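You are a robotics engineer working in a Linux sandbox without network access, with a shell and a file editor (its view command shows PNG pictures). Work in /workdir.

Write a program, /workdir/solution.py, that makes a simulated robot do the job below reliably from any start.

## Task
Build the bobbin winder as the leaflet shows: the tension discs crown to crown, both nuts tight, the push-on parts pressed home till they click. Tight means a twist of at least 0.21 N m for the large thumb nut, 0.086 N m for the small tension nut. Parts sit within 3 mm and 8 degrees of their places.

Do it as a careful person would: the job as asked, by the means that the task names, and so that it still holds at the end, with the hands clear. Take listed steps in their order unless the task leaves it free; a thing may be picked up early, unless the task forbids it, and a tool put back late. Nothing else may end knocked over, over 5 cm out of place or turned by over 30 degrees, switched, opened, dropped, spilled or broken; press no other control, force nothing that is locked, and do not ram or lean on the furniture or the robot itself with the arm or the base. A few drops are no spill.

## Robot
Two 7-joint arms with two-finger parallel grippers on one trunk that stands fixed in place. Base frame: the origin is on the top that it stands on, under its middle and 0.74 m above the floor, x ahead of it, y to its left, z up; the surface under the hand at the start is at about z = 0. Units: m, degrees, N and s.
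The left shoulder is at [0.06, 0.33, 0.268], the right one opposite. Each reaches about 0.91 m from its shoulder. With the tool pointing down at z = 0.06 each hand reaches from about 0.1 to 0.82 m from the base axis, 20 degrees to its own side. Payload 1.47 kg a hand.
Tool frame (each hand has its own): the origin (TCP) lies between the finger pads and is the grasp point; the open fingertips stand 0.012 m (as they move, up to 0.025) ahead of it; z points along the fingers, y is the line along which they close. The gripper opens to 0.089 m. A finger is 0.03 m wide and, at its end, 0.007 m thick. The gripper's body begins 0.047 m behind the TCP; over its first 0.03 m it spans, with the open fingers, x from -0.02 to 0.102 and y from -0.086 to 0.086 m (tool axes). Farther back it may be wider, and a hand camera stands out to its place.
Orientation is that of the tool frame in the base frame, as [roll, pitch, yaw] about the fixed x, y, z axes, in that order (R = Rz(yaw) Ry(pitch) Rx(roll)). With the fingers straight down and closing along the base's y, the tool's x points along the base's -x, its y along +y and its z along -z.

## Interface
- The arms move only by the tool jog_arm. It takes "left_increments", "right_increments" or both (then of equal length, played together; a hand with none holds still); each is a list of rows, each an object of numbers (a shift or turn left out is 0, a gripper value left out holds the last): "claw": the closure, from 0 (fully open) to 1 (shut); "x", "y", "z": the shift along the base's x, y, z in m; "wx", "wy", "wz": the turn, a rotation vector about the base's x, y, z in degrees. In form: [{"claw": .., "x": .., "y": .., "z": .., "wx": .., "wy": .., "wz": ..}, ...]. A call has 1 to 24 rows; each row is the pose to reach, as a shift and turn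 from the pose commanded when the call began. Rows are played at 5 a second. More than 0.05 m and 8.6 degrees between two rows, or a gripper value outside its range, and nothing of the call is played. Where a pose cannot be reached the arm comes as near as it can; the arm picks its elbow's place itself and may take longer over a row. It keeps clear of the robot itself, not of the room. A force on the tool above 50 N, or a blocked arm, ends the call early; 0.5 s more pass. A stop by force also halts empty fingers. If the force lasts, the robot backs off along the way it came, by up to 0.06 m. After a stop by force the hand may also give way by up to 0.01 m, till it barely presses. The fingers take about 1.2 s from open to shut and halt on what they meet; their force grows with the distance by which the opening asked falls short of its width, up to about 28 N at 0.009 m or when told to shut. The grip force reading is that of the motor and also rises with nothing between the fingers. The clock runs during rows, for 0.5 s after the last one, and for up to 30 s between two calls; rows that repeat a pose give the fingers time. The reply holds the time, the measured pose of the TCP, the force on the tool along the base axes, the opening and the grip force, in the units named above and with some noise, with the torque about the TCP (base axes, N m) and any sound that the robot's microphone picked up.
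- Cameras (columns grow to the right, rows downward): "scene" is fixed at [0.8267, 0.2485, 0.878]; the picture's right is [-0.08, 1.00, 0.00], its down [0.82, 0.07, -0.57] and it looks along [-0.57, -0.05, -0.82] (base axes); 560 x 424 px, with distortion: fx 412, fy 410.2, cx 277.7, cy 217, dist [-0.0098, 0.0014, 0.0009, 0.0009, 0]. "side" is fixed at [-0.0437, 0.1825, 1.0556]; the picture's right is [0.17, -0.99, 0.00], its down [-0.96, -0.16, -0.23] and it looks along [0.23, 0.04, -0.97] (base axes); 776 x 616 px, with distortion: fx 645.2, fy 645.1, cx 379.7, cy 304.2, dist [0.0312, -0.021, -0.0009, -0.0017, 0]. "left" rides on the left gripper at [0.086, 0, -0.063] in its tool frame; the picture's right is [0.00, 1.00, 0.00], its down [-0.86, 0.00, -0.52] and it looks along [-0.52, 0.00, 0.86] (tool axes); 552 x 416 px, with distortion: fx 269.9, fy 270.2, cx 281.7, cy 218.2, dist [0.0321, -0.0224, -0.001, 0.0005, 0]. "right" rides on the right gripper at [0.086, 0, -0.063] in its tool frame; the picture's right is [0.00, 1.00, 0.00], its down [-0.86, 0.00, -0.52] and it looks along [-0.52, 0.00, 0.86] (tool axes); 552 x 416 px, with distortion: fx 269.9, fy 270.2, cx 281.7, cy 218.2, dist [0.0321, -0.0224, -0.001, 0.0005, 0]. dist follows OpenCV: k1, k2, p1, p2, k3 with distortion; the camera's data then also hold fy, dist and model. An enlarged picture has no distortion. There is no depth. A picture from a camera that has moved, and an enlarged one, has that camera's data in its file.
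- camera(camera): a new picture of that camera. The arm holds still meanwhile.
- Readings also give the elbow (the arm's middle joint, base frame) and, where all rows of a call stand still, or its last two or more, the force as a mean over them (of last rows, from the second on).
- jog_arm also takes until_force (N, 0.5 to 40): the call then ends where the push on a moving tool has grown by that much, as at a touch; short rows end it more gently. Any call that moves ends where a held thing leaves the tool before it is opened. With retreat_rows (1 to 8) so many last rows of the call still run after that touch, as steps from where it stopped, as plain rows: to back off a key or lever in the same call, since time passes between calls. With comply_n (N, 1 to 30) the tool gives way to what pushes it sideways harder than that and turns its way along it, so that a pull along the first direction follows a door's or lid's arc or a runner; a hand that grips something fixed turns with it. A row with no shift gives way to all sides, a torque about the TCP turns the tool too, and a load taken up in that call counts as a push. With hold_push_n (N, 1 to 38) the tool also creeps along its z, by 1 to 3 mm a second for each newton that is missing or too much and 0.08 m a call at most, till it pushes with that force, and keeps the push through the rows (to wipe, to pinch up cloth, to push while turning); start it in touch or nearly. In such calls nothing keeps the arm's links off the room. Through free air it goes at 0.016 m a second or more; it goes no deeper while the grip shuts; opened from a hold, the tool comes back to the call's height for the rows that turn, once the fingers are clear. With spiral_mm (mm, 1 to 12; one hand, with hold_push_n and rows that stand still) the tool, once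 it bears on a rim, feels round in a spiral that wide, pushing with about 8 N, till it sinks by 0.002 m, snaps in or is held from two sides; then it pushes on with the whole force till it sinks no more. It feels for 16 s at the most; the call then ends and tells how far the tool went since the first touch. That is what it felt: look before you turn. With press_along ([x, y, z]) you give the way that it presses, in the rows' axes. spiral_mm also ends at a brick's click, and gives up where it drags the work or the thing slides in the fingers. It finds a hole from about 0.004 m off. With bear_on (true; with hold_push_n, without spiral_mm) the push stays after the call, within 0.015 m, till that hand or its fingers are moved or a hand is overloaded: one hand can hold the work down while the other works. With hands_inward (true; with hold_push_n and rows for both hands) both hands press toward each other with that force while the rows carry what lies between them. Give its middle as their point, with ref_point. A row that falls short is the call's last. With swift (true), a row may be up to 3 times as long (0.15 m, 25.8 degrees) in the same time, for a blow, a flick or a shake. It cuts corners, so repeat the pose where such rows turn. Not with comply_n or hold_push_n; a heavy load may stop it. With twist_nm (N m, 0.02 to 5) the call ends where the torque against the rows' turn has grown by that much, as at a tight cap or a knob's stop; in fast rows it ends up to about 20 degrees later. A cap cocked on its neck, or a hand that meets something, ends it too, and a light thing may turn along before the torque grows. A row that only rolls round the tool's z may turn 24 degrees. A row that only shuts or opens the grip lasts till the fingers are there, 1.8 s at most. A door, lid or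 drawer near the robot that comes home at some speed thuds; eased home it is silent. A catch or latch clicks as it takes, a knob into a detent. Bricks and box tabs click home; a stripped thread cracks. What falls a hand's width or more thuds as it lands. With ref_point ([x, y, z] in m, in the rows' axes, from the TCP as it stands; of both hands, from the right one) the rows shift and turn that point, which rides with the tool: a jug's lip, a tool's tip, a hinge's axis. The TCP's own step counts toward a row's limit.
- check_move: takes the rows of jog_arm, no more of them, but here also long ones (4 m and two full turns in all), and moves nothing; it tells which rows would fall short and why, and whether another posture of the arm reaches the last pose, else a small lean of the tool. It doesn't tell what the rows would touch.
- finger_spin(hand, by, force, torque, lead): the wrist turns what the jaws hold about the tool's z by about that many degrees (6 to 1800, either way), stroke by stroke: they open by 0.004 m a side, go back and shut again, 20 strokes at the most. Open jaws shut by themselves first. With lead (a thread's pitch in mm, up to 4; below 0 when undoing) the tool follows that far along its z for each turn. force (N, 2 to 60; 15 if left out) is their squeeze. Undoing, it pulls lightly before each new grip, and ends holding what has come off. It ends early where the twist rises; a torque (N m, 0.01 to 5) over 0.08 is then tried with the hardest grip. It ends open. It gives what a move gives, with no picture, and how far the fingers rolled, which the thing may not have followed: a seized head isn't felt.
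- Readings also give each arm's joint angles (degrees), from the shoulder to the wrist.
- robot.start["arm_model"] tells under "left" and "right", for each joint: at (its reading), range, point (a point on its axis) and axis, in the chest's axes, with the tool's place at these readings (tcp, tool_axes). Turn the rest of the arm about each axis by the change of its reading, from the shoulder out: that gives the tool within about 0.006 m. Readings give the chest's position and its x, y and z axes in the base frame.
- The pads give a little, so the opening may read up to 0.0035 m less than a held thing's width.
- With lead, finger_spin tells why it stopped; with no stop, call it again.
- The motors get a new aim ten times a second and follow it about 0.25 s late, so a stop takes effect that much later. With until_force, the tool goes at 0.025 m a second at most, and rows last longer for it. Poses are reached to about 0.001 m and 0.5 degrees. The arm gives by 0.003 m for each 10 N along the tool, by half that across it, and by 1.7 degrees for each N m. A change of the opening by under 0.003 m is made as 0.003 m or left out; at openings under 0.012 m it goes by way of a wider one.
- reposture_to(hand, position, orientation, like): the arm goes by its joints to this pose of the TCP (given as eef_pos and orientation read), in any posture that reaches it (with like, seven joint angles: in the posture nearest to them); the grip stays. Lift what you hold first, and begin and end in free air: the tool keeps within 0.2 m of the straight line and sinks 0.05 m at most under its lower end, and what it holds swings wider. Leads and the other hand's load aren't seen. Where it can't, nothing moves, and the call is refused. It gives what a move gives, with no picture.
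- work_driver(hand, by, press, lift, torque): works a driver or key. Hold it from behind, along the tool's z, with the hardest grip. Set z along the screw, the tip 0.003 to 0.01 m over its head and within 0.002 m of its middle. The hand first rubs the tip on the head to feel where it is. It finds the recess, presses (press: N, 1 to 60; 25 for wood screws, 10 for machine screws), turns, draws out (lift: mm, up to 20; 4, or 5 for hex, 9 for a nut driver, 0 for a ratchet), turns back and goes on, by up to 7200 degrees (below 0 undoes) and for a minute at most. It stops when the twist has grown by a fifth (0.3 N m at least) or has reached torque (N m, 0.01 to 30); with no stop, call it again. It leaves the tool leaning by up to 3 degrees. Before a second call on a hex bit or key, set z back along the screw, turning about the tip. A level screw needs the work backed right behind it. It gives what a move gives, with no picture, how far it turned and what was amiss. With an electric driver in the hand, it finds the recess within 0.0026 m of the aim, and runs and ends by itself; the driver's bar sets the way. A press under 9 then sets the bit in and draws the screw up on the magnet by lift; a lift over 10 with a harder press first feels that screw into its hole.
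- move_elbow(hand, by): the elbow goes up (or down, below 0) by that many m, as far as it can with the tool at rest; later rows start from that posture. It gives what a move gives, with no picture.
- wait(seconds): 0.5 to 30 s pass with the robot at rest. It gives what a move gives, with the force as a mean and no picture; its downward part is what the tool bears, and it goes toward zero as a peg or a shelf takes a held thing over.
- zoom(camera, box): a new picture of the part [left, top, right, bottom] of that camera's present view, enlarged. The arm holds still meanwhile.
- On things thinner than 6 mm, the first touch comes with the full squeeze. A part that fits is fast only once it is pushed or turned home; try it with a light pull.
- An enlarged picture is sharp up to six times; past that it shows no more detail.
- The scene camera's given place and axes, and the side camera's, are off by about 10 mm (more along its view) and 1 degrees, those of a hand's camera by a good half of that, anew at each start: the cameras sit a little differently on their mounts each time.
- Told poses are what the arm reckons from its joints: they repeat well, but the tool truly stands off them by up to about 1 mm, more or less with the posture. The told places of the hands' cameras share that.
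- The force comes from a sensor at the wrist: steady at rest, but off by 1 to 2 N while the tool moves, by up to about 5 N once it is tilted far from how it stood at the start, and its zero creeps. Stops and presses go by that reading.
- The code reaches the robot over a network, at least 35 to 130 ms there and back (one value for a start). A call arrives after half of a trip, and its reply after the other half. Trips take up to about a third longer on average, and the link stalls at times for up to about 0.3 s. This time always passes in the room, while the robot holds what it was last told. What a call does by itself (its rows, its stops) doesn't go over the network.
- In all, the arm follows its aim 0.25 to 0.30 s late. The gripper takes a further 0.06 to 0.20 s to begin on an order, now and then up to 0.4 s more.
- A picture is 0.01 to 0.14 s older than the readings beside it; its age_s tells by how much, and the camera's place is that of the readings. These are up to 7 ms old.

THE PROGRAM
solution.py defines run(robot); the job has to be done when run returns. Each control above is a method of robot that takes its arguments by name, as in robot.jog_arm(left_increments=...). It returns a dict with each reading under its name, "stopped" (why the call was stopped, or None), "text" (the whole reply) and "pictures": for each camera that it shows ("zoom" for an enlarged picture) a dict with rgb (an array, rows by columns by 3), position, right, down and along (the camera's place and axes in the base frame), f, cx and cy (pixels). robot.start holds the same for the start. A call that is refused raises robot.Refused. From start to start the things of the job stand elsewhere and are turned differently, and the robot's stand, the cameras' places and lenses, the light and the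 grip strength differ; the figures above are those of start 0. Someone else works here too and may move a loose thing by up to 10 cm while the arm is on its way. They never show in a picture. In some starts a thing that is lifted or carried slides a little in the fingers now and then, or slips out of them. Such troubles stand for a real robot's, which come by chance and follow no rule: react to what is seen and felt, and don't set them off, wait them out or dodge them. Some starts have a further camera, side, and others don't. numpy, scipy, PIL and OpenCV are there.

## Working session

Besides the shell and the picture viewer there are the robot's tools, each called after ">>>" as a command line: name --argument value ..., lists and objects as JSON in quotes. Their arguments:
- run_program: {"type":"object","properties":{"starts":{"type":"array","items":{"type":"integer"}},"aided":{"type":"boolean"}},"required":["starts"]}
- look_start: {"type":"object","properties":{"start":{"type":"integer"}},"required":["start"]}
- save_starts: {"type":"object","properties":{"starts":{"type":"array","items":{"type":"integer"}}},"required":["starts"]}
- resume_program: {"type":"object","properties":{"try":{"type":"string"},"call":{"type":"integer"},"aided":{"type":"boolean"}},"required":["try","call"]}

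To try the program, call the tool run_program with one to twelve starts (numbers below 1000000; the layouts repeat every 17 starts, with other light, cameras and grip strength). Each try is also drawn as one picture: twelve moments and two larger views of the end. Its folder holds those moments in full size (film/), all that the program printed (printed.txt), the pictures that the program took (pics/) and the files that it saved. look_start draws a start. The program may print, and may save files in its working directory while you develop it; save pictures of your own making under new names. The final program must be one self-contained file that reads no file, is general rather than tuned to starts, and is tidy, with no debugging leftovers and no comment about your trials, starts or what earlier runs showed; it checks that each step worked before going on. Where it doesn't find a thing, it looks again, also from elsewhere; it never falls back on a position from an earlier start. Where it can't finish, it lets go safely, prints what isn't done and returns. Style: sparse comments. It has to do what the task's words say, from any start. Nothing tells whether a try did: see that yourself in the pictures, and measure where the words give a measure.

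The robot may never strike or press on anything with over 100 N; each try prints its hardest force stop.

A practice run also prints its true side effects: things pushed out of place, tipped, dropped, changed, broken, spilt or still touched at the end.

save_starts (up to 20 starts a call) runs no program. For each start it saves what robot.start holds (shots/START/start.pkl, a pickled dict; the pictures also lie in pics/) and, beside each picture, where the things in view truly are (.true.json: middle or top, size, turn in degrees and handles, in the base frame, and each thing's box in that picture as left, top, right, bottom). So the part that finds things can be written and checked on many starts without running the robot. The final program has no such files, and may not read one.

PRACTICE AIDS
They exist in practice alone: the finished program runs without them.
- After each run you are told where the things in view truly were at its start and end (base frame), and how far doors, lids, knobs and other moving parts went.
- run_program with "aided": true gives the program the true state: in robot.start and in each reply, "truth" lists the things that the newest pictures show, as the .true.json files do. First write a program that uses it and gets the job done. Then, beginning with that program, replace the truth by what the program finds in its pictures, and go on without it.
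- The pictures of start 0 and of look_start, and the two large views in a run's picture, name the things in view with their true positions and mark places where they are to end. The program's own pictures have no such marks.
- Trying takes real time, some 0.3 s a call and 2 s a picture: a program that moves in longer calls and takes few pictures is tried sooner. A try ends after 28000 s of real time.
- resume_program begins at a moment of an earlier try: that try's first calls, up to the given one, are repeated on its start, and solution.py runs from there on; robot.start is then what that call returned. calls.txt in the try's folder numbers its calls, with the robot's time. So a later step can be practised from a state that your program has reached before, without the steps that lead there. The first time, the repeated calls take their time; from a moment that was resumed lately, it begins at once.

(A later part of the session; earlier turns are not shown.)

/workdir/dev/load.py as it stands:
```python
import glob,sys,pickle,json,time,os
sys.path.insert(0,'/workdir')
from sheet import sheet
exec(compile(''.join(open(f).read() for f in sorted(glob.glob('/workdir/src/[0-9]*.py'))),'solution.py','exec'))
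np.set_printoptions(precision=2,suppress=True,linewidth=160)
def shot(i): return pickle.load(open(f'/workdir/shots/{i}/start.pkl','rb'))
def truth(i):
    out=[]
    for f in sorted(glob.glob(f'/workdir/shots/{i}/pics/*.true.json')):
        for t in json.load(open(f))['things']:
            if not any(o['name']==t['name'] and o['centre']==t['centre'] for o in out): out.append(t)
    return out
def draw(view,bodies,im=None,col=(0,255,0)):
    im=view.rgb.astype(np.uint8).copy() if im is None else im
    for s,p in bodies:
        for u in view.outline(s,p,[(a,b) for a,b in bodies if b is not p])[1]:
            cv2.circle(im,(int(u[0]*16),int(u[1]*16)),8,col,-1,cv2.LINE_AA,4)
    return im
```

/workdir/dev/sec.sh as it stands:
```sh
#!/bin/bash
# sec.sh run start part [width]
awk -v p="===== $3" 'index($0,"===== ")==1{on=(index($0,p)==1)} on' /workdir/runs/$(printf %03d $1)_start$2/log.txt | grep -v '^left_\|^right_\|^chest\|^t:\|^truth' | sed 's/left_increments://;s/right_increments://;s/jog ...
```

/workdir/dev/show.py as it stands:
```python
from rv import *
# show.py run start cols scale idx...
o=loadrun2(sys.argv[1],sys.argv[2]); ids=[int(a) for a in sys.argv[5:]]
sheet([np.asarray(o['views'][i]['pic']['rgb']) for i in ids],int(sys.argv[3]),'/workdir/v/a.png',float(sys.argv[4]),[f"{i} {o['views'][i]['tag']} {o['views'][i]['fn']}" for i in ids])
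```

```bash
cd /workdir; dev/sec.sh 39 48 stopper 200 | grep -v 'ease\b' | tail -70; cd dev; python3 show.py 39 48 2 1 425 427
```

```text
 view 422 right at [ 59. 151. 11.] 52.800000000000004
 seen [ 59. 151. 11.] [('stopper', 104, np.float64(0.92), 121, [59.6, 151.5, 10.8])]
PICK stopper right cost 10.0 lean 56 off [0.34 0.33 0. ] [ 0.43 -0.42 1. ] grip [-6.63 0. 21.66]
 [2141.9] jog 1r:x=0.37 y=0.35 z=-39.13 wx=0.43 wy=-0.42 wz=1.00 -> [ 67.2 144.4 59.6] w38.4 F [-0.7 -2.3 0.1] | 
 [2143.9] jog 7r:z=-25.87 until_force:4 -> [ 67. 144.4 34.4] w38.4 F [-0.5 -2.2 1. ] | 
 [2145.2] jog 3r:z=-3.00 until_force:3 -> [ 66.7 144.3 31.3] w38.4 F [-0.4 -2.3 1. ] | 
 [2147.0] jog 3r:claw=1.00 -> [ 66.9 144.1 30.3] w28.0 F [-0.6 -2.2 1.3] | 
 [2148.1] wait seconds:0.5 -> [ 66.9 144.1 30.3] w28.0 F [-0.6 -2.2 1. ] | 
 view 423 right at [ 60. 151. 11.] 50.0
GRIP stopper rest [-0.27 0.08 0.02 -0. -0.27 0.04] 0.66
 [2149.3] jog 2r:z=6.00 -> [ 66.6 144.1 37. ] w28.0 F [-0.4 -2. 0.7] | 
 [2150.3] jog 2r:z=62.00 -> [ 66.6 143.9 98.7] w28.0 F [-0.8 -2.2 0.7] | 
 [2151.9] reposture_to hand:right like:[71, -4, 2, 142, 82, 48, -127] -> [ 65.5 143. 188.4] w28.0 F [-0.5 -2. 0.6] dq 1.0 | 
 REFUSED reposture_to {'hand': 'right', 'position': '[0.241, 0.089, 0.189]', 'orientation': '[-179.733, 64.416, 166.142]', 'like': '[92.824, 14.638, 0.393, 121.262, -60.245, 82.999, -42.098]'} repostu
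 REFUSED reposture_to {'hand': 'right', 'position': '[0.064, 0.02, 0.104]', 'orientation': '[-156.441, -5.662, 159.907]', 'like': '[81.312, 5.119, 1.796, 131.631, 11.177, 65.65, -84.599]'} reposture_t
 [2153.6] reposture_to hand:right like:[76, 0, 2, 137, 47, 57, -106] -> [ 23.2 82. 140.2] w28.0 F [-0.9 -2.3 0.5] dq 4.0 | 
 [2155.2] reposture_to hand:right like:[81, 5, 2, 132, 11, 66, -85] -> [ 64.1 20.8 104.5] w28.0 F [-1.2 -0.9 -0.3] dq 7.0 | 
 [2157.4] reposture_to hand:right like:[93, 15, 0, 121, -60, 83, -42] -> [241.1 88.7 188.9] w28.0 F [-1.4 3.6 -1.8] dq 3.0 | 
 [2158.4] reposture_to hand:right like:[93, 23, 0, 121, -62, 78, -35] -> [241.4 88.9 120.9] w28.0 F [-1.2 3.7 -1.6] dq 4.0 | 
 [2159.6] wait seconds:0.5 -> [241.2 88.7 121.2] w28.0 F [-1.1 3.8 -1.4] | 
 view 424 right at [263. 84. 122.] 50.0
 likely [-0.01 0.01 0.04 -0. -0.31 0.15] 0.64 free [-1.15 0.05 -0.77 -0.01 -0.75 0.11] 0.86
GRIP stopper [-0.01 0.01 0.04 -0. -0.31 0.15] 0.64
 view 425 right at [263. 84. 84.] 34
HOME stopper [-1.67 5.94] 0.81 24
 [2162.8] jog 1r:x=-1.82 y=6.57 z=-22.87 wx=-4.01 wy=-0.78 wz=-0.01 -> [239.6 96.2 102.4] w28.0 F [-1.4 1.7 10.8] | 
 [2163.9] jog 2r:x=-0.09 y=-0.33 z=-1.99 -> [239.9 96.1 102.3] w28.0 F [-2.5 1.5 13.8] | 
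 [2165.0] jog 2r:x=-0.59 y=-1.05 z=-1.51 wx=-0.16 wy=0.15 wz=0.00 -> [239. 95. 102.1] w28.0 F [-2.3 0.6 16.3] | 
 [2166.0] jog 2r:x=-0.22 y=-1.24 z=-1.53 wx=-0.10 wy=0.28 wz=2.99 -> [238.9 94.6 101.9] w28.0 F [-2.6 0.2 20.4] | 
 [2167.2] jog 3r:x=0.39 y=2.84 z=8.88 wx=0.26 wy=-0.42 wz=-3.00 -> [239. 95.3 102.8] w28.0 F [-0.6 2.9 0.8] | 
EASED stopper h 20.36 way 10.5 lift 0.0 snaps 0
PRINT MISHAP 2167.2 the stopper would not go on
 [2168.1] jog 1r:z=19.02 -> [239.2 95.1 120.8] w28.0 F [-1.2 3.9 -2. ] | 
 [2169.6] reposture_to hand:right like:[91, 19, 3, 118, -61, 86, -44] -> [239. 94.3 175.1] w28.0 F [-1.1 3.7 -1.7] dq 1.0 | 
 REFUSED reposture_to {'hand': 'right', 'position': '[0.267, 0.068, 0.176]', 'orientation': '[179.925, 60.18, -74.103]', 'like': '[44.418, -7.005, 0.057, 148.678, 91.221, 49.71, 45.656]'} reposture_to
 [2172.0] reposture_to hand:right like:[68, 6, 2, 133, 15, 68, 1] -> [124.3 -8.4 94.4] w28.0 F [-1.1 -1.5 -0.3] dq 0.0 | 
 [2174.4] reposture_to hand:right like:[44, -7, 0, 149, 91, 50, 46] -> [267.7 67.7 175. ] w28.0 F [-0.5 -0.6 0.6] dq 2.0 | 
 [2175.5] reposture_to hand:right like:[44, 2, 0, 148, 98, 51, 35] -> [267.6 68.2 123. ] w28.0 F [-0.3 -1. 0.5] dq 2.0 | 
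 [2176.7] wait seconds:0.5 -> [267.2 68.1 123.2] w28.0 F [-0.7 -0.7 0.7] | 
 view 426 right at [261. 89. 123.] 50.0
 likely [-0.06 0.03 -0.13 -0. -0.55 0.14] 0.83 free [-1.46 0.04 -0.78 -0.01 -0.23 0.14] 0.87
GRIP stopper [-0.06 0.03 -0.13 -0. -0.55 0.14] 0.83
 view 427 right at [261. 89. 84.] 34
HOME stopper [-6.56 -4.86] 0.47 24
 [2179.7] jog 1r:x=-8.27 y=-3.57 z=-22.84 wx=2.72 wy=-4.63 wz=0.31 -> [259.1 64.1 99.9] w28.0 F [-0.8 -0.7 0.7] | 
 [2180.7] jog 2r:x=0.02 y=0.13 z=-1.99 -> [258.9 64.2 97.4] w28.0 F [-0.5 -0.8 0.6] | 
 [2181.8] jog 2r:x=0.29 y=0.06 z=-1.97 -> [259.3 64.3 96.6] w28.0 F [-0.8 -0.8 0.3] | 
 [2182.8] jog 2r:x=0.09 z=-1.98 -> [259. 64.2 94.2] w28.0 F [-0.5 -0.5 0.7] | 
 [2183.8] jog 2r:x=0.39 y=0.07 z=-1.97 -> [259.7 64.4 91.8] w28.0 F [-0.1 -0.9 0.1] | 
 [2184.9] jog 2r:x=0.18 y=-0.09 z=-1.99 -> [259.8 64.4 89.9] w28.0 F [-0.1 -0.6 0.6] | 
 [2186.0] jog 2r:x=0.24 y=-0.07 z=-1.99 -> [260.1 64.4 87.9] w28.0 F [-0.1 -1. 0.7] | 
 [2187.1] jog 2r:x=0.18 y=-0.13 z=-2.00 -> [260.1 64.4 86.6] w28.0 F [-0.4 -0.8 2.9] | 
 [2188.1] jog 2r:x=-0.02 y=-0.32 z=-2.00 wx=-0.08 wy=0.03 wz=-0.00 -> [260.5 64.6 86.2] w28.0 F [-1. -0.9 7.5] | 
 [2189.1] jog 2r:x=0.20 y=-0.64 z=-1.42 wx=-0.58 wy=0.18 wz=2.98 -> [260.8 65.1 86.1] w28.0 F [-0.5 -0.9 9.7] | 
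 [2190.2] jog 2r:x=-2.01 y=-1.15 z=-1.72 wx=0.45 wy=-0.09 wz=-5.98 -> [259.9 63.2 85. ] w28.0 F [ 0.3 -0.9 9.8] | heard: snap
 [2191.2] jog 2r:x=1.98 y=1.52 z=4.35 wx=0.21 wy=-0.14 wz=2.99 -> [260.9 63.5 85.4] w28.0 F [0.1 0.2 1.6] | 
EASED stopper h 1.75 way 10.5 lift 0.0 snaps 1
 [2192.4] jog 2r:claw=0.60 -> [260.7 63.4 85.2] w35.6 F [-0.7 -0.3 0.8] | 
 [2193.2] jog 1r:z=37.53 -> [260.4 63.4 122.8] w35.6 F [-0.9 -0.5 0.6] | 
 [2194.3] wait seconds:0.5 -> [260.8 63.6 122.7] w35.6 F [-0.8 -0.6 0.6] | 
 view 428 right at [255. 85. 84.] 52.800000000000004
 common shift [-0.1 0.35 0.39]
CHECK stopper [0.19 0.06 1.88 1.86 0.09 0.02] 0.71
PRINT The bobbin winder is built.
 [2197.3] reposture_to hand:left like:[-120, -22, 0, 114, 0, 88, 0] -> [-120.1 641.8 380. ] w88.8 F [ 1.2 0.4 -0.9] dq 4.0 | 
 [2200.4] reposture_to hand:right like:[57, 9, 0, 97, 0, 75, 132] -> [342.4 109.9 286.1] w35.6 F [-1.1 -0.1 -0.5] dq 5.0 | 
 [2202.3] jog 2r:claw=0.00 -> [342.9 109.4 286.4] w88.8 F [-1.1 -0.4 -0.2] | 
 [2203.4] wait seconds:0.5 -> [342.9 109.4 286.4] w88.8 F [-1.2 -0.4 -0.3] | 
 view 429 right at [328. 166. 42.] 260
PRINT t 2203.4 cpu 611
```

View /workdir/v/a.png

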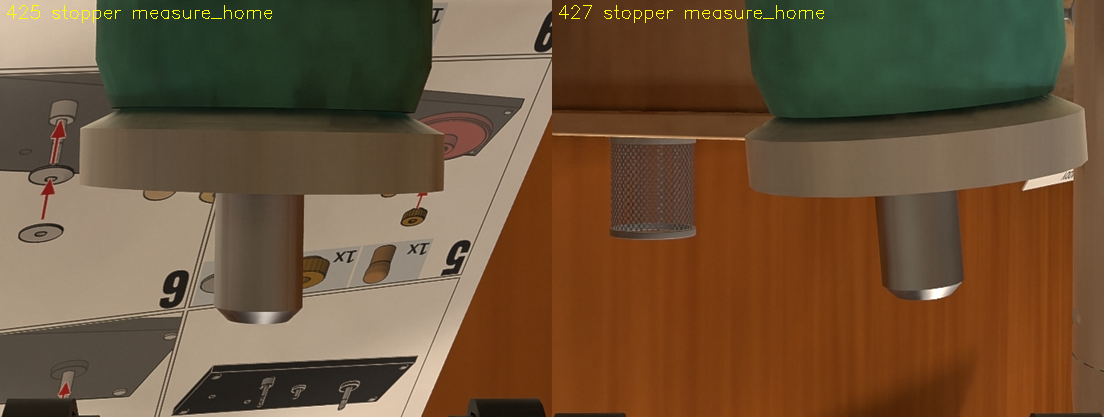

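```bash
cd /workdir; cat src/20_arm.py
```

```text
# ---------------------------------------------------------------- moving

Block = namedtuple('Block', 'pose half rounding')
Option = namedtuple('Option', 'cost hand tag width pose hover joints low_joints')
FULL_OPENING = 89
SELF_CLEARANCE = 18  # about how near the robot lets its parts come to each other
NOTHING = np.zeros((0, 4))
JOINT_STIFFNESS = np.array([790, 1140, 1140, 1540, 450, 550, 220])  # N m a radian

# Spheres round the links of the right arm as it stands straight up: link, x, y, z from its foot, radius.
ARM_SPHERES = np.array([
    [0, 15, 0, 62, 64], [0, 0, 0, 120, 50], [1, 0, 0, 180, 50], [1, 0, 0, 225, 50], [1, 0, -4, 268, 54],
    [2, 0, 76, 268, 50], [2, 0, 80, 320, 46], [2, 0, 76, 378, 48], [2, 0, 0, 380, 50], [2, 0, 0, 445, 46],
    [3, 5, 0, 500, 46], [3, 52, 5, 561, 48], [4, 52, -70, 561, 44], [4, 20, -75, 605, 40],
    [4, -20, -70, 655, 44], [4, -25, 0, 660, 46], [4, -25, 0, 715, 42], [5, -25, 0, 760, 42],
    [5, -25, -35, 800, 38], [5, -25, -65, 850, 34], [5, -25, -62, 904, 42], [6, -25, 0, 904, 42],
    [6, -65, 0, 905, 42], [6, -101, 0, 890, 44], [6, -101, 0, 950, 42]], float)
ARM_LINK = ARM_SPHERES[:, 0].astype(int)


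def cylinder(foot, radius, height):
    return Block(foot @ frame(height / 2 * Z), (0, 0, height / 2), radius)


def box(base, low, high):
    low, high = np.array(low, float), np.array(high, float)
    return Block(base @ frame((low + high) / 2), (high - low) / 2, 0)


MAST = [cylinder(frame(), 50, 45), cylinder(frame(), 38, 92), box(frame(), (-120, -25, 88), (72, 25, 108)),
        cylinder(frame((0, 0, 100), -16.7 * Y), 21, 800), box(frame(), (-330, -110, 820), (-100, 110, 1000))]
BULGE = cylinder(frame((15.5, 0, 20)), 63.5, 80)
FOOT = [cylinder(frame(), 64, 12), BULGE, box(frame(), (-110, -30, 0), (0, 30, 55))]


def distances(blocks, spheres):
    """The gap from each sphere (x, y, z, radius) to the nearest of the blocks."""
    gaps, centres = np.full(spheres.shape[:-1], 150.0), spheres[..., :3].reshape(-1, 3)
    low, high = centres.min(0, initial=1e4) - 150, centres.max(0, initial=-1e4) + 150
    for pose, half, rounding in blocks:
        if norm(np.clip(place_of(pose), low, high) - place_of(pose)) > sum(half) + rounding:
            continue
        local = abs((spheres[..., :3] - place_of(pose)) @ pose[:3, :3]) - half
        x, y, z = np.moveaxis(local, -1, 0)
        across = np.hypot(np.maximum(x, 0), np.maximum(y, 0)) + np.minimum(np.maximum(x, y), 0) - rounding
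        outside = np.hypot(np.maximum(across, 0), np.maximum(z, 0))
        gaps = np.minimum(gaps, outside + np.minimum(np.maximum(across, z), 0))
    return gaps - spheres[..., 3]


def carried(poses, spheres):
    centres = np.einsum('nij,kj->nki', poses[:, :3, :3], spheres[:, :3]) + place_of(poses)[:, None]
    return np.concatenate([centres, np.broadcast_to(spheres[:, 3:], (*centres.shape[:2], 1))], -1)


def sphere_gap(a, b):
    gaps = norm(a[:, :, None, :3] - b[:, None, :, :3]) - a[:, :, None, 3] - b[:, None, :, 3]
    return gaps.min((1, 2))


def finger_spheres(width):
    tip, y = tip_reach(width), width / 2
    half = [(x, y + 3.5, tip - back, 3.5) for x in (-11.5, -4, 4, 11.5) for back in (3.5, 12)]
    half += [(x, y + 6, tip - back, 6) for x in (-9.5, 0, 9.5) for back in (23, 35)]
    half += [(x, y + out, tip - 0.5, 0.5) for x in (-14.5, 14.5) for out in (0.5, 6.5)]
    return np.vstack([half, np.array(half) * [1, -1, 1, 1]])


def palm_spheres(width):
    tip, y = tip_reach(width), width / 2
    half = [(0, y + 10, tip - 43, 12), (0, y + 25, tip - 53, 12), (0, y + 38, tip - 65, 13), (0, 31, -59, 24),
            (14, 43, -46, 10), (-14, 43, -46, 10), (14, 16, -46, 10), (-14, 16, -46, 10), (0, 24, -90, 32),
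            (0, 16, -122, 40)]
    middle = [(0, 0, -59, 24), (0, 0, -160, 44), (-42, 0, -88, 22), (-42, 0, -106, 22), (92, 0, -72, 27),
              (70, 0, -96, 11), (52, 0, -110, 11), (0, -48, -152, 14)]
    return np.vstack([half, np.array(half) * [1, -1, 1, 1], middle])


def length_of(postures):
    """About how far the hand travels through these postures."""
    return (abs(np.diff(postures, axis=0)) @ [600, 600, 450, 450, 250, 250, 110]).sum()


def downward(yaw, tilt=0):
    """Fingers down with the camera toward yaw; a positive tilt lowers the camera."""
    return frame(turn=yaw * Z) @ frame(turn=tilt * Y) @ frame(turn=180 * X)


class Hand:
    """One arm: its kinematics, its latest readings and what is known of its camera."""

    def __init__(self, start, side):
        model = start['arm_model'][side]
        chest = 1000 * np.array(start['chest position'])
        self.side, self.limits = side, np.radians(model['range']) + [0.07, -0.07]
        self.points, self.axes = 1000 * np.array(model['point']) + chest, unit(np.array(model['axis'], float))
        tool = frame(1000 * np.array(model['tcp']) + chest)
        tool[:3, :3] = Rotation.from_matrix(np.array(model['tool_axes']).T).as_matrix()
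        upright = self.links(-np.radians([model['at']]))[0]
        self.tool = upright[7] @ tool
        self.points = np.array([apply(link, point) for link, point in zip(upright, self.points)])
        self.axes = np.array([link[:3, :3] @ axis for link, axis in zip(upright, self.axes)])
        self.foot, self.sense = self.points[0] * [1, 1, 0], np.sign(self.axes[0, 2])
        self.shape = np.c_[ARM_SPHERES[:, 1:4] * [1, self.sense, 1] + self.foot, ARM_SPHERES[:, 4]]
        self.mount, self.plate, self.hover, self.balked = np.eye(4), None, 0, []
        self.empty()
        self.read(start)
        self.aim = self.pose

    def empty(self):
        self.held, self.held_width, self.grip, self.came_from, self.load = None, 0, None, None, NOTHING

    def read(self, reply):
        if self.side + '_eef_pos' in reply:
            self.pose = frame(1000 * np.array(reply[self.side + '_eef_pos']))
            self.pose[:3, :3] = Rotation.from_euler('xyz', reply[self.side + '_orientation'], True).as_matrix()
            self.joints = np.radians(reply[self.side + '_joint angles'])
            self.width = 1000 * reply[self.side + '_width']
            self.force = np.array(reply[self.side + '_contact_force'])
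            self.torque = np.array(reply[self.side + '_ft_torque'])

    def links(self, joints):
        links = np.tile(np.eye(4), (len(joints), 8, 1, 1))
        for j in range(7):
            cross, step = np.cross(np.eye(3), self.axes[j]), links[:, j + 1]
            angle = joints[:, j, None, None]
            step[:, :3, :3] += np.sin(angle) * cross + (1 - np.cos(angle)) * (cross @ cross)
            step[:, :3, 3] = self.points[j] - step[:, :3, :3] @ self.points[j]
            links[:, j + 1] = links[:, j] @ step
        return links

    def tools(self, joints):
        return self.links(joints)[:, 7] @ self.tool

    def spheres(self, joints):
        links = self.links(joints)[:, ARM_LINK]
        centres = np.einsum('nkij,kj->nki', links[..., :3, :3], self.shape[:, :3]) + place_of(links)
        return np.concatenate([centres, np.broadcast_to(self.shape[:, 3:], (*centres.shape[:2], 1))], -1)

    def hinges(self, links, points):
        """Each joint's axis, and how fast it moves a point that rides on the tool."""
        axes = np.einsum('njab,jb->nja', links[:, :7, :3, :3], self.axes)
        pivots = np.einsum('njab,jb->nja', links[:, :7, :3, :3], self.points) + place_of(links[:, :7])
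        return axes, np.cross(axes, points[:, None] - pivots)

    def give(self):
        """How the tool shifts and turns for each newton that pushes it up."""
        (axes,), (speeds,) = self.hinges(self.links(self.joints[None]), place_of(self.pose)[None])
        angles, along = speeds[:, 2] / 1000 / JOINT_STIFFNESS, axis_of(self.pose)
        return np.r_[angles @ speeds + 0.11 * Z + 0.17 * along[2] * along, np.degrees(angles @ axes)]

    def solve(self, poses, joints, swivel=None, rounds=30):
        """Joint angles for the poses, from a first guess, and which of them got there."""
        joints = np.array(joints, float)
        for count in range(rounds):
            links = self.links(joints)
            tools = links[:, 7] @ self.tool
            turn = Rotation.from_matrix(poses[:, :3, :3] @ tools[:, :3, :3].transpose(0, 2, 1)).as_rotvec()
            error = np.c_[place_of(poses - tools) / 300, turn]
            axes, speeds = self.hinges(links, place_of(tools))
            slopes = np.concatenate([speeds / 300, axes], 2)
            step = np.zeros_like(joints)
            if swivel is not None and count < rounds - 6:
                step[:, 2] = 0.7 * (swivel - joints[:, 2])
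            rest = error - np.einsum('nj,njk->nk', step, slopes)
            damped = slopes.transpose(0, 2, 1) @ slopes + 1e-3 * np.eye(6)
            step += (slopes @ np.linalg.solve(damped, rest[..., None]))[..., 0]
            joints += step * np.minimum(1, 0.5 / (abs(step).max(1, keepdims=True) + 1e-9))
            joints[:, :6] = np.clip(joints[:, :6], *self.limits[:6].T)
            joints[:, 6] = (joints[:, 6] + np.pi) % (2 * np.pi) - np.pi
        return joints, (norm(error) < 3e-3) & (abs(joints[:, 6]) < self.limits[6, 1])

    def postures(self, poses, swivel):
        wrist = place_of(poses) - 240 * axis_of(poses) - self.foot
        guess = np.tile([0, -0.2, 0, 1.9, 0, 1.4, 0], (len(poses), 1))
        guess[:, 0] = self.sense * np.arctan2(wrist[:, 1], wrist[:, 0]) - 0.8 * swivel
        guess[:, 2] = swivel
        tools = self.tools(guess)
        guess[:, 6] = np.sign(self.axes[6] @ axis_of(self.tool)) * np.arctan2(
            (poses[:, :3, 0] * tools[:, :3, 1]).sum(1), (poses[:, :3, 0] * tools[:, :3, 0]).sum(1))
        return self.solve(poses, guess, swivel)


class Rig:
    """The robot's controls, with moves planned round the things that are known."""

    def __init__(self, robot):
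        self.robot, self.busy, self.snaps, self.still = robot, None, 0, False
        self.hands = [Hand(robot.start, side) for side in ('left', 'right')]
        feet = [block._replace(pose=moved(block.pose, hand.foot)) for hand in self.hands for block in FOOT]
        self.things = {'bench': [box(frame(), (-2000, -2000, -200), (2000, 2000, 0))], 'mast': MAST, 'feet': feet}
        self.random, self.last_seen = np.random.default_rng(0), {}

    def other(self, hand):
        return self.hands[hand is self.hands[0]]

    def call(self, control, **arguments):
        try:
            reply = getattr(self.robot, control)(**arguments)
        except self.robot.Refused as refusal:
            raise Trouble(f'{control} was refused: {refusal}') from refusal
        self.still = control in ('wait', 'zoom')
        self.snaps += any(line.startswith('heard') and ('snap' in line or 'click' in line)
                          for line in reply['text'].splitlines())
        for hand in self.hands:
            hand.read(reply)
        return reply

    def blocks(self, skip=()):
        return [block for name, blocks in self.things.items() if name not in skip for block in blocks]

    def hand_room(self, poses, width, load=NOTHING, near=(), held=()):
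        """The room round a hand; its fingers may touch the things in near, and all of it those in held."""
        fine = carried(poses, np.vstack([finger_spheres(width), load]))
        return np.minimum(distances(self.blocks((*near, *held)), fine).min(1),
                          distances(self.blocks(held), carried(poses, palm_spheres(width))).min(1))

    def arm_room(self, hand, joints, width, other_joints=None):
        """The room between an arm and the things, and between it and the robot itself."""
        links, other = hand.spheres(joints), self.other(hand)
        palm = carried(hand.tools(joints), np.vstack([palm_spheres(width), finger_spheres(width)[::7], hand.load]))
        outer = np.concatenate([links[:, ARM_LINK >= 5], palm], 1)
        moving = np.concatenate([links[:, ARM_LINK >= 2], palm], 1)
        rest = (other.spheres(other.joints[None])[:, ARM_LINK < 2] if other_joints is None
                else self.body(other, other_joints))
        things = distances(self.blocks(('feet',)), links[:, ARM_LINK >= 2]).min(1) - 10
        return things, np.minimum(sphere_gap(outer, links[:, ARM_LINK <= 2]), sphere_gap(moving, rest))

    def body(self, hand, joints):
        joints = np.atleast_2d(joints)
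        hand_shape = np.vstack([palm_spheres(FULL_OPENING), finger_spheres(FULL_OPENING)[::7]])
        return np.concatenate([hand.spheres(joints), carried(hand.tools(joints), hand_shape)], 1)

    def options(self, hand, poses, width, rise=0, costs=0, near=(), held=()):
        """The poses that a hand can take, coming straight down from rise above them; the best first."""
        poses = np.array(poses).reshape(-1, 4, 4)
        costs, rise = np.broadcast_to(costs, len(poses)), np.broadcast_to(rise, len(poses))
        room, found = np.where(norm(place_of(poses) - hand.foot) < 900, 150.0, 0), []
        for share in np.linspace(0, 1, 1 + int(np.ceil(rise.max(initial=0) / 15))):
            index = np.flatnonzero(room > 0.5)
            level = raised(poses, share * rise)[index]
            room[index] = np.minimum(room[index], self.hand_room(level, width, near=near, held=held))
        index = np.flatnonzero(room > 0.5)
        for swivel in (0, -0.7, 0.7) if len(index) else ():
            hovers = raised(poses, rise)[index]
            high, reached = hand.postures(hovers, swivel)
            low, reached_low = hand.solve(poses[index], high, rounds=8)
            things, robot = np.minimum(self.arm_room(hand, high, width), self.arm_room(hand, low, width))
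            gaps, shunned = np.minimum(things, robot), 1 - np.tanh((robot - SELF_CLEARANCE) / 4)
            strain = np.maximum(abs(low - hand.limits.mean(1)) - np.diff(hand.limits).T / 2 + 0.3, 0).sum(1)
            balked = sum((abs(hovers - pose)[:, :3] < (0.2, 0.2, 0.2, 15)).all((1, 2)) for pose in hand.balked)
            cost = (costs[index] + 4 * np.exp(-room[index] / 4) + 4 * np.exp(-np.maximum(gaps, -20) / 15) + 6 * shunned
                    + 4 * strain + 3 * balked + 0.3 * abs(high - hand.joints).max(1) + 0.4 * abs(swivel)
                    + (norm(place_of(hovers) - hand.foot) / 620) ** 6)
            good = reached & reached_low & (gaps > -8) & (abs(high - low).max(1) < 1)
            found += [Option(cost[k], hand, index[k], width, poses[index[k]], hovers[k], high[k], low[k])
                      for k in np.flatnonzero(good)]
        return sorted(found, key=lambda option: option.cost)

    def route(self, hand, goal):
        """Postures that lead to the goal, as low as the things between allow."""
        def room(joints):
            things, robot = self.arm_room(hand, joints, hand.width, self.other(hand).joints)
            return np.c_[self.hand_room(hand.tools(joints), hand.width, hand.load), things, robot]

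        def free(a, b):
            sweep = np.linspace(a, b, int(length_of([a, b]) / 18) + 2)
            return all((room(part) >= need).all() for part in (sweep[::4], sweep))

        ends = np.array([hand.joints, goal])
        need = np.minimum(room(ends).min(0) - 1.5, [12, 10, SELF_CLEARANCE + 7])
        if free(*ends):
            return [goal]
        poses, trees = hand.tools(ends), [[ends[:1]], [ends[1:]]]
        for lift in (25, 55, 90, 140, 220):
            heights = np.maximum(poses[:, 2, 3].min() + lift - poses[:, 2, 3], 0)
            stops, reached = hand.solve(raised(poses, heights), ends, rounds=12)
            good = [reached[k] and free(ends[k], stops[k]) for k in (0, 1)]
            for k in np.flatnonzero(good):
                trees[k].append(np.array([ends[k], stops[k]]))
            first, last = trees[0][-1], trees[1][-1]
            if any(good) and free(first[-1], last[-1]):
                return [*first[1:], *last[::-1]]
        best, longest = None, np.inf
        for count in range(400):
            first, last = (tree[self.random.integers(len(tree))][-1] for tree in trees)
            share = np.clip(self.random.normal(0.5, [0.3] * 6 + [0.6]), 0, 1)
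            via = first + share * (last - first) + self.random.normal(0, min(0.1 + count / 200, 0.5), 7)
            via = np.clip(via, *hand.limits.T)
            if length_of([ends[0], via, ends[1]]) < longest and free(via, via):
                ways = [sorted((np.vstack([path, via]) for path in tree), key=length_of)[:5] for tree in trees]
                first, last = (next((path for path in paths if free(*path[-2:])), None) for paths in ways)
                for tree, path in zip(trees, (first, last)):
                    tree += [] if path is None else [path]
                if first is not None and last is not None and length_of(first) + length_of(last) < longest:
                    best, longest = [*first[1:], *last[-2::-1]], 0.95 * (length_of(first) + length_of(last))
        return best

    def swing(self, hand, joints, pose=None, halvings=2):
        """Moves the arm by its joints, in shorter legs if need be; where a pose is given, any posture of it will do."""
        start, target = hand.pose, hand.tools(joints[None])[0] if pose is None else pose
        try:
            reply = self.call('reposture_to', hand=hand.side, position=(place_of(target) / 1000).tolist(),
                              orientation=Rotation.from_matrix(target[:3, :3]).as_euler('xyz', True).tolist(),
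                              like=np.degrees(joints).tolist())
        except Trouble:
            return (halvings > 0 and self.swing(hand, (hand.joints + joints) / 2, None, halvings - 1)
                    and self.swing(hand, joints, pose, halvings - 1))
        arrived = not reply['stopped'] and norm(place_of(hand.pose - target)) < 10
        hand.aim = target if arrived else hand.pose
        self.check_hold(hand, reply)
        if reply['stopped']:
            way = unit(place_of(target - start))
            self.things['met'] = [cylinder(frame(place_of(hand.pose) + 60 * way - 40 * Z), 40, 80)]
            self.jog(hand, moved(hand.aim, -min(40, norm(place_of(hand.pose - start))) * way))
            raise Trouble('the arm met something')
        return arrived and (pose is not None or abs(hand.joints - joints).max() < 0.4)

    def travel(self, hand, goal, pose):
        """Takes the arm to a posture through free air, planning anew if a leg fails; tells whether it got there."""
        for _ in range(3):
            stops = self.route(hand, goal)
            if stops is None:
                break
            if all(min(abs(joints - hand.joints).max(), abs(joints - goal).max()) < 0.02 or self.swing(hand, joints)
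                   for joints in stops[:-1]):
                return self.swing(hand, goal, pose)
        return False

    def check_hold(self, hand, reply):
        if hand.held and (hand.width < 0.6 * hand.held_width or 'left the tool' in (reply['stopped'] or '')):
            name, self.last_seen[hand.held] = hand.held, place_of(hand.pose @ hand.grip)
            hand.empty()
            raise Trouble(f'the {name} slipped out of the fingers')

    def make_room(self, hand, postures):
        """Parks the other arm out of the way of these postures; tells whether they are clear."""
        other, busy = self.other(hand), self.body(hand, postures).reshape(1, -1, 4)

        def gap(joints):
            return sphere_gap(self.body(other, joints)[:, 5:], busy)[0]

        if gap(other.joints) < 50:
            poses = [moved(downward(yaw + turn), other.foot + apply(frame(turn=yaw * Z), (reach, 0, height)))
                     for yaw in np.sign(other.foot[1]) * np.arange(-60, 121, 15)
                     for reach, height in ((200, 330), (270, 420), (360, 380)) for turn in range(0, 360, 90)]
            options = [option for option in self.options(other, poses, other.width)[:150]
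                       if gap(option.joints) > gap(other.joints) + 8]
            options.sort(key=lambda option: option.cost + 9 * np.exp(-gap(option.joints) / 50))
            any(self.travel(other, option.joints, option.hover) for option in options[:12:3])
        return gap(other.joints) > 3

    def reach(self, options):
        """Goes to the hover of the best option that works out, sets empty jaws for it, and returns that option."""
        failed = []
        for option in sorted(options, key=lambda option: option.cost):
            hand = option.hand
            alike = sum(2 if abs(option.joints - tried.joints).max() < 0.4
                        else norm(turn_between(option.pose, tried.pose)) < 14 for tried in failed if tried.hand is hand)
            if alike > 1 or len(failed) > 5:
                continue
            if not hand.held and hand.width > option.width + 2:
                self.set_jaws(hand, option.width)
            postures = np.vstack([np.linspace(hand.joints, option.joints, 6), option.low_joints])
            if ((self.make_room(hand, postures) or self.make_room(hand, postures[-2:]))
                    and self.travel(hand, option.joints, option.hover) and self.can_jog(hand, option.pose)):
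                self.busy, hand.hover = hand, option.hover[2, 3]
                if not hand.held and hand.width < option.width - 2:
                    self.set_jaws(hand, option.width)
                return option
            failed.append(option)
            hand.balked.append(option.hover)
        return None

    def rows(self, hand, target, width=None, step=40):
        shift, turn = place_of(target - hand.aim), turn_between(hand.aim, target)
        count = int(np.clip(np.ceil(max(norm(shift) / step, norm(turn) / 8)), 1, 22))
        claw = {} if width is None else {'claw': float(np.clip(1 - width / FULL_OPENING, 0, 1))}
        return [dict(zip(('x', 'y', 'z', 'wx', 'wy', 'wz'), (np.r_[shift / 1000, turn] * k / count).tolist()), **claw)
                for k in range(1, count + 1)]

    def can_jog(self, hand, target):
        if max(norm(place_of(target - hand.pose)), norm(turn_between(hand.pose, target))) < 3:
            return True
        reply = self.robot.check_move(**{hand.side + '_increments': self.rows(hand, target)})
        return 'fall short' not in reply['text']

    def jog(self, hand, target, width=None, step=40, dwell=0, **manner):
        """Moves straight to a target; tells whether something stopped the move."""
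        rows = self.rows(hand, target, width, step)
        reply = self.call('jog_arm', **{hand.side + '_increments': (rows + rows[-1:] * dwell)[:24]}, **manner)
        if reply['stopped']:
            way = unit(place_of(target - hand.aim))
            target = moved(target, way * (way @ place_of(hand.pose - target)))
        slack = 3 + 0.6 * norm(hand.force)
        astray = norm(place_of(hand.pose - target)) > slack or norm(turn_between(hand.pose, target)) > slack
        hand.aim = hand.pose if astray else target
        self.check_hold(hand, reply)
        return bool(reply['stopped'])

    def set_jaws(self, hand, width):
        self.jog(hand, hand.aim, width, dwell=1)

    def withdraw(self, hand):
        """Goes straight up to the height from which the hand came down."""
        if hand.hover > hand.aim[2, 3] + 1:
            self.jog(hand, raised(hand.aim, hand.hover - hand.aim[2, 3]))

    def ease(self, hand, target, home, floor, limit, twist=0, slow_to=0):
        """Works a hand down the axis of `home`, where the thing that it pushes lies when the tool is at the target.

        The steps are short down to the height slow_to and wherever there is a push. They allow for the arm's give and
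        yield to side forces, and a thing that sticks is twisted to and fro. It ends at the height floor, at a snap,
        or stuck under more than limit(height) newtons, and returns the height.
        """
        grip, rest, give, snaps = inverse(target) @ home, hand.force, hand.give(), self.snaps
        drift, before = np.zeros(6), np.inf
        for count in range(70):
            (*astray, height), push = place_of(inverse(home) @ hand.pose @ grip), hand.force - rest
            stuck, before = push[2] > 2 and before - height < 0.6, height
            #L log('   ease h %.2f' % height, 'off', np.array(astray), 'F', push, 'drift', drift[:2], 'rot', turn_between(target, hand.pose), 'w %.1f' % hand.width, 'stuck' * int(stuck))
            if height < floor + 0.3 or self.snaps > snaps or push[2] > limit(height) + 4 * (not stuck):
                break
            drift[:2] = np.clip(drift[:2] + 0.12 * push[:2] - 0.5 * home[:2, :2] @ astray, -3, 3)
            free = push[2] < 2 and slow_to > height > max(floor, 0) + 7
            step = height - max(floor, 0) - 3 if free else min(2 - 0.5 * stuck, height - floor)
            level = place_of(inverse(home) @ hand.aim @ grip)[2] - step
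            pose = home @ frame(level * Z, (stuck and push[2] > 5) * (-1) ** count * twist * Z) @ inverse(grip)
            sag = give * [1, 1, 0, 1, 1, 1] * (max(push[2], 0) + stuck * step / give[2])
            if not free:
                self.jog(hand, shifted(pose, drift - sag), dwell=1)
            elif self.jog(hand, shifted(pose, drift), step=4, until_force=4):
                slow_to = place_of(inverse(home) @ hand.pose @ grip)[2] - 4
        if norm(push) > 3:
            self.jog(hand, shifted(home @ frame(height * Z) @ inverse(grip), drift), step=4)
        return height

    def zoom(self, hand, point, span):
        """A picture, about span mm high, of a point as the hand's camera sees it now."""
        if not self.still:
            self.call('wait', seconds=0.5)
        picture = self.robot.start['pictures'][hand.side]
        size = np.array(np.shape(picture['rgb'])[1::-1])
        local = apply(inverse(hand.pose @ CAMERA @ hand.mount), point)
        depth = max(local[2], 20)
        half = size / 2 * np.clip(span * picture['f'] / depth / size[1], 1 / 6, 0.99)
        middle = np.clip(local[:2] / depth * picture['f'] + (picture['cx'], picture['cy']), half + 1, size - half - 1)
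        corners = np.r_[middle - half, middle + half].round().astype(int)
        reply = self.call('zoom', camera=hand.side, box=corners.tolist())
        return View(reply['pictures']['zoom'], hand.mount, hand.pose, hand.width)

    def in_sight(self, eyes, point, skip=()):
        """The least gap between the lines of sight to a point and the things in the way."""
        rays = np.atleast_2d(np.array(eyes) - point)
        line = np.atleast_2d(point)[:, None] + rays[:, None] * np.linspace(0.1, 0.8, 22)[:, None]
        line = np.concatenate([line, np.zeros((*line.shape[:2], 1))], -1)
        columns = [cylinder(frame(hand.foot), 52, 320) for hand in self.hands]
        return distances(self.blocks(('bench', 'plate', 'board', *skip)) + columns, line).min(1)
```

```bash
cd /workdir; cat dev/rv.py; dev/sec.sh 39 47 spring 220 | grep -E 'view|seen|MISHAP' | head -40; cat dev/x_drop.py
```

```text
from load import *
import glob
class Dummy:
    class Refused(Exception): pass
def loadrun(r):
    d=sorted(glob.glob(f'/workdir/runs/{int(r):03d}_*'))[0]
    o=pickle.load(open(d+'/out.pkl','rb')); o['dir']=d
    return o
def mkview(o,i,final=True):
    e=o['views'][i]
    return View(e['pic'],o['state']['hands'][e['side']][0] if final else e['mount'],e['tool'],e['width'])
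def mkjob(o,cls=None):
    r=Dummy(); r.start=o['start']; j=(cls or Bench)(r)
    for k,v in o['state'].items():
        if k=='things': j.things={n:[Block(*b) for b in bl] for n,bl in v.items()}
        elif k=='hands':
            for h in j.hands: h.mount,h.plate=v[h.side]
        else: setattr(j,k,v)
    return j
def loadrun2(r,s):
    d=f'/workdir/runs/{int(r):03d}_start{s}'; o=pickle.load(open(d+'/out.pkl','rb')); o['dir']=d; return o
SURVEY={s:(9 if s in (0,2,4,8) else 7 if s==3 else 10) for s in range(17)}
NAMES={'axle bush':'bush','drive wheel':'wheel','flat washer':'washer','bobbin spindle':'spindle','steel bobbin':'bobbin','tension disc':'disc','tension spring':'spring','felt pad':'felt','mint thread spool':'spool','large thumb nut':'large nut','crank knob':'knob','rubber tyre':'tyre','small tension nut':'small nut','guide post':'guide post','spool pin':'spool pin','spool stopper':'stopper'}
def tname(t):
    n=NAMES.get(t['name'],t['name'])
    return n if n!='disc' else 'lower disc' if t['tilt']<90 else 'upper disc'
def truths(o,upto=None):
    T={}
    for e in o['views'][:upto]:
        for t in e['truth']: T[tname(t)]=t
    return T
import re
def job_at(r,s,i):
    """The job as it stood at view i of a run."""
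    o=loadrun2(r,s); j=mkjob(o,Job); e=o['views'][i]
    j.built=dict(e['built']); j.sightings=[{n:Guess(50,1,p)} for n,p in e['loose'].items()]
    for line in open(o['dir']+'/log.txt'):
        if line.startswith(f'  view {i} '): break
        m=re.search(r'reposture_to hand:(\w+) like:(\[.*?\])',line)
        if m: j.hands[m[1]=='right'].joints=np.radians(eval(m[2]))
    for k,h in enumerate(j.hands):
        if 'joints' in e: h.joints=e['joints'][k]
        h.pose=h.aim=h.tools(h.joints[None])[0]
    h=j.busy=j.hands[e['side']=='right']; h.width=e['width']
    if e['held']: h.held,h.held_width=e['held'],e['width']; j.set_grip(h,e['grip'])
    j.sort_out()
    return o,j,h
 view 369 right at [275. -64. 19.] 37.620000000000005
 seen [275. -64. 19.] [('spring', 66, np.float64(0.83), 0, [274.8, -63.6, 19.1])]
 view 370 right at [275. -63. 19.] 36.2
PRINT MISHAP 2052.0 the spring was dropped
 view 371 right at [240. 13. 8.] 300
 view 372 right at [281. 20. 20.] 80
 seen [281. 20. 20.] [('spool pin', 72, np.float64(0.58), 0, [290.2, 9.1, 35.1]), ('spring', 24, np.float64(0.48), 90, [275.0, 16.3, 18.3])]
 view 373 right at [186. -47. 20.] 80
 seen [186. -47. 20.] []
 view 374 right at [186. 8. 20.] 80
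 seen [186. 8. 20.] []
 view 375 right at [240. -46. 20.] 80
 seen [240. -46. 20.] []
 view 376 right at [62. 4. 8.] 80
 seen [62. 4. 8.] []
 view 377 right at [ 244. -103. 20.] 80
 seen [ 244. -103. 20.] []
 view 378 right at [209. 146. 20.] 80
 seen [209. 146. 20.] []
 view 379 right at [315. 34. 20.] 80
 seen [315. 34. 20.] []
 view 380 right at [182. -98. 20.] 80
 seen [182. -98. 20.] []
 view 381 right at [168. -15. 20.] 80
 seen [168. -15. 20.] []
 view 382 right at [166. 30. 20.] 80
 seen [166. 30. 20.] []
 view 383 right at [ 85. -27. 8.] 80
 seen [ 85. -27. 8.] []
 view 384 right at [292. -42. 20.] 80
 seen [292. -42. 20.] []
 view 385 right at [ 48. -29. 8.] 80
 seen [ 48. -29. 8.] []
 view 386 right at [42. 38. 8.] 80
 seen [42. 38. 8.] []
 view 387 right at [240. 13. 8.] 300
 view 388 right at [285. 13. 20.] 80
 seen [285. 13. 20.] [('spring', 35, np.float64(0.62), 90, [273.2, 16.7, 18.3])]
 view 389 right at [180. 9. 20.] 80
 seen [180. 9. 20.] []


# ======== dev: lets parts fall on purpose, to practise the recovery
DROP = dict(rng=None, todo=None, since=0)
CHANCE = {n: 0.3 for n in PARTS}
CHANCE.update({'large nut': 0.7, 'lower disc': 0.7, 'upper disc': 0.7, 'stopper': 0.6, 'knob': 0.5, 'wheel': 0.15, 'guide post': 0.4, 'spool pin': 0.4})
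_carry0 = Job.carry
def _carry(self, hand, name):
    if DROP['rng'] is None:
        DROP['rng'] = np.random.default_rng(int(1e3 * abs(self.plate[0, 3])) + 1)
        DROP['todo'] = {n for n in PARTS if DROP['rng'].uniform() < CHANCE[n]}
    rng = DROP['rng']
    if name in DROP['todo']:
        DROP['todo'].discard(name)
        here, there = place_of(hand.pose), place_of(self.plate @ self.home(name))
        share = rng.uniform(0, 0.85) * (rng.uniform() < 0.7)
        at = here + share * (there - here) * [1, 1, 0]
        turn = rng.uniform(25, 60) * (rng.uniform() < 0.5 and name != 'wheel')
        poses = [moved(frame(turn=yaw * Z) @ moved(hand.aim, -place_of(hand.aim)) @ frame(turn=s * turn * Y), at + dz * Z) for yaw in YAWS for s in (1, -1) for dz in (0, 25, 50)]
        costs = [dz / 10 for yaw in YAWS for s in (1, -1) for dz in (0, 25, 50)]
        self.reach(self.options(hand, poses, hand.width, costs=costs, held=(name,)))
        way = 20 * unit((there - here) * [1, 1, 0]) * (share > 0)
        width = hand.width
        log('DROP', name, place_of(hand.pose @ hand.grip), 'turn %.0f' % turn)
        builtins.print('DROP', name, round(TR['t']))
        self.last_seen[name] = place_of(hand.pose @ hand.grip); hand.empty()
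        self.jog(hand, moved(hand.aim, way), width + 7, step=5)
        raise Trouble(f'the {name} was dropped')
    return _carry0(self, hand, name)
Job.carry = _carry
_build0 = Job.build
def _build(self, name):
    DROP['since'], DROP['cpu'] = TR['t'], time.process_time()
    try:
        _build0(self, name)
    except Impasse as e:
        print('GAVE UP', name, e)
        DROP['since'], DROP['cpu'] = TR['t'], time.process_time()
        if self.busy.held:
            self.withdraw(self.busy); self.set_down(self.busy)
        if name in ('bush', 'spindle', 'wheel', 'spool pin'): raise
Job.build = _build
_fetch0 = Job.pick
def _pick(self, name, goal):
    if TR['t'] - DROP['since'] > 1100 or time.process_time() - DROP.get('cpu', 1e9) > 1500: raise Impasse('time cap')
    return _fetch0(self, name, goal)
Job.pick = _pick
```

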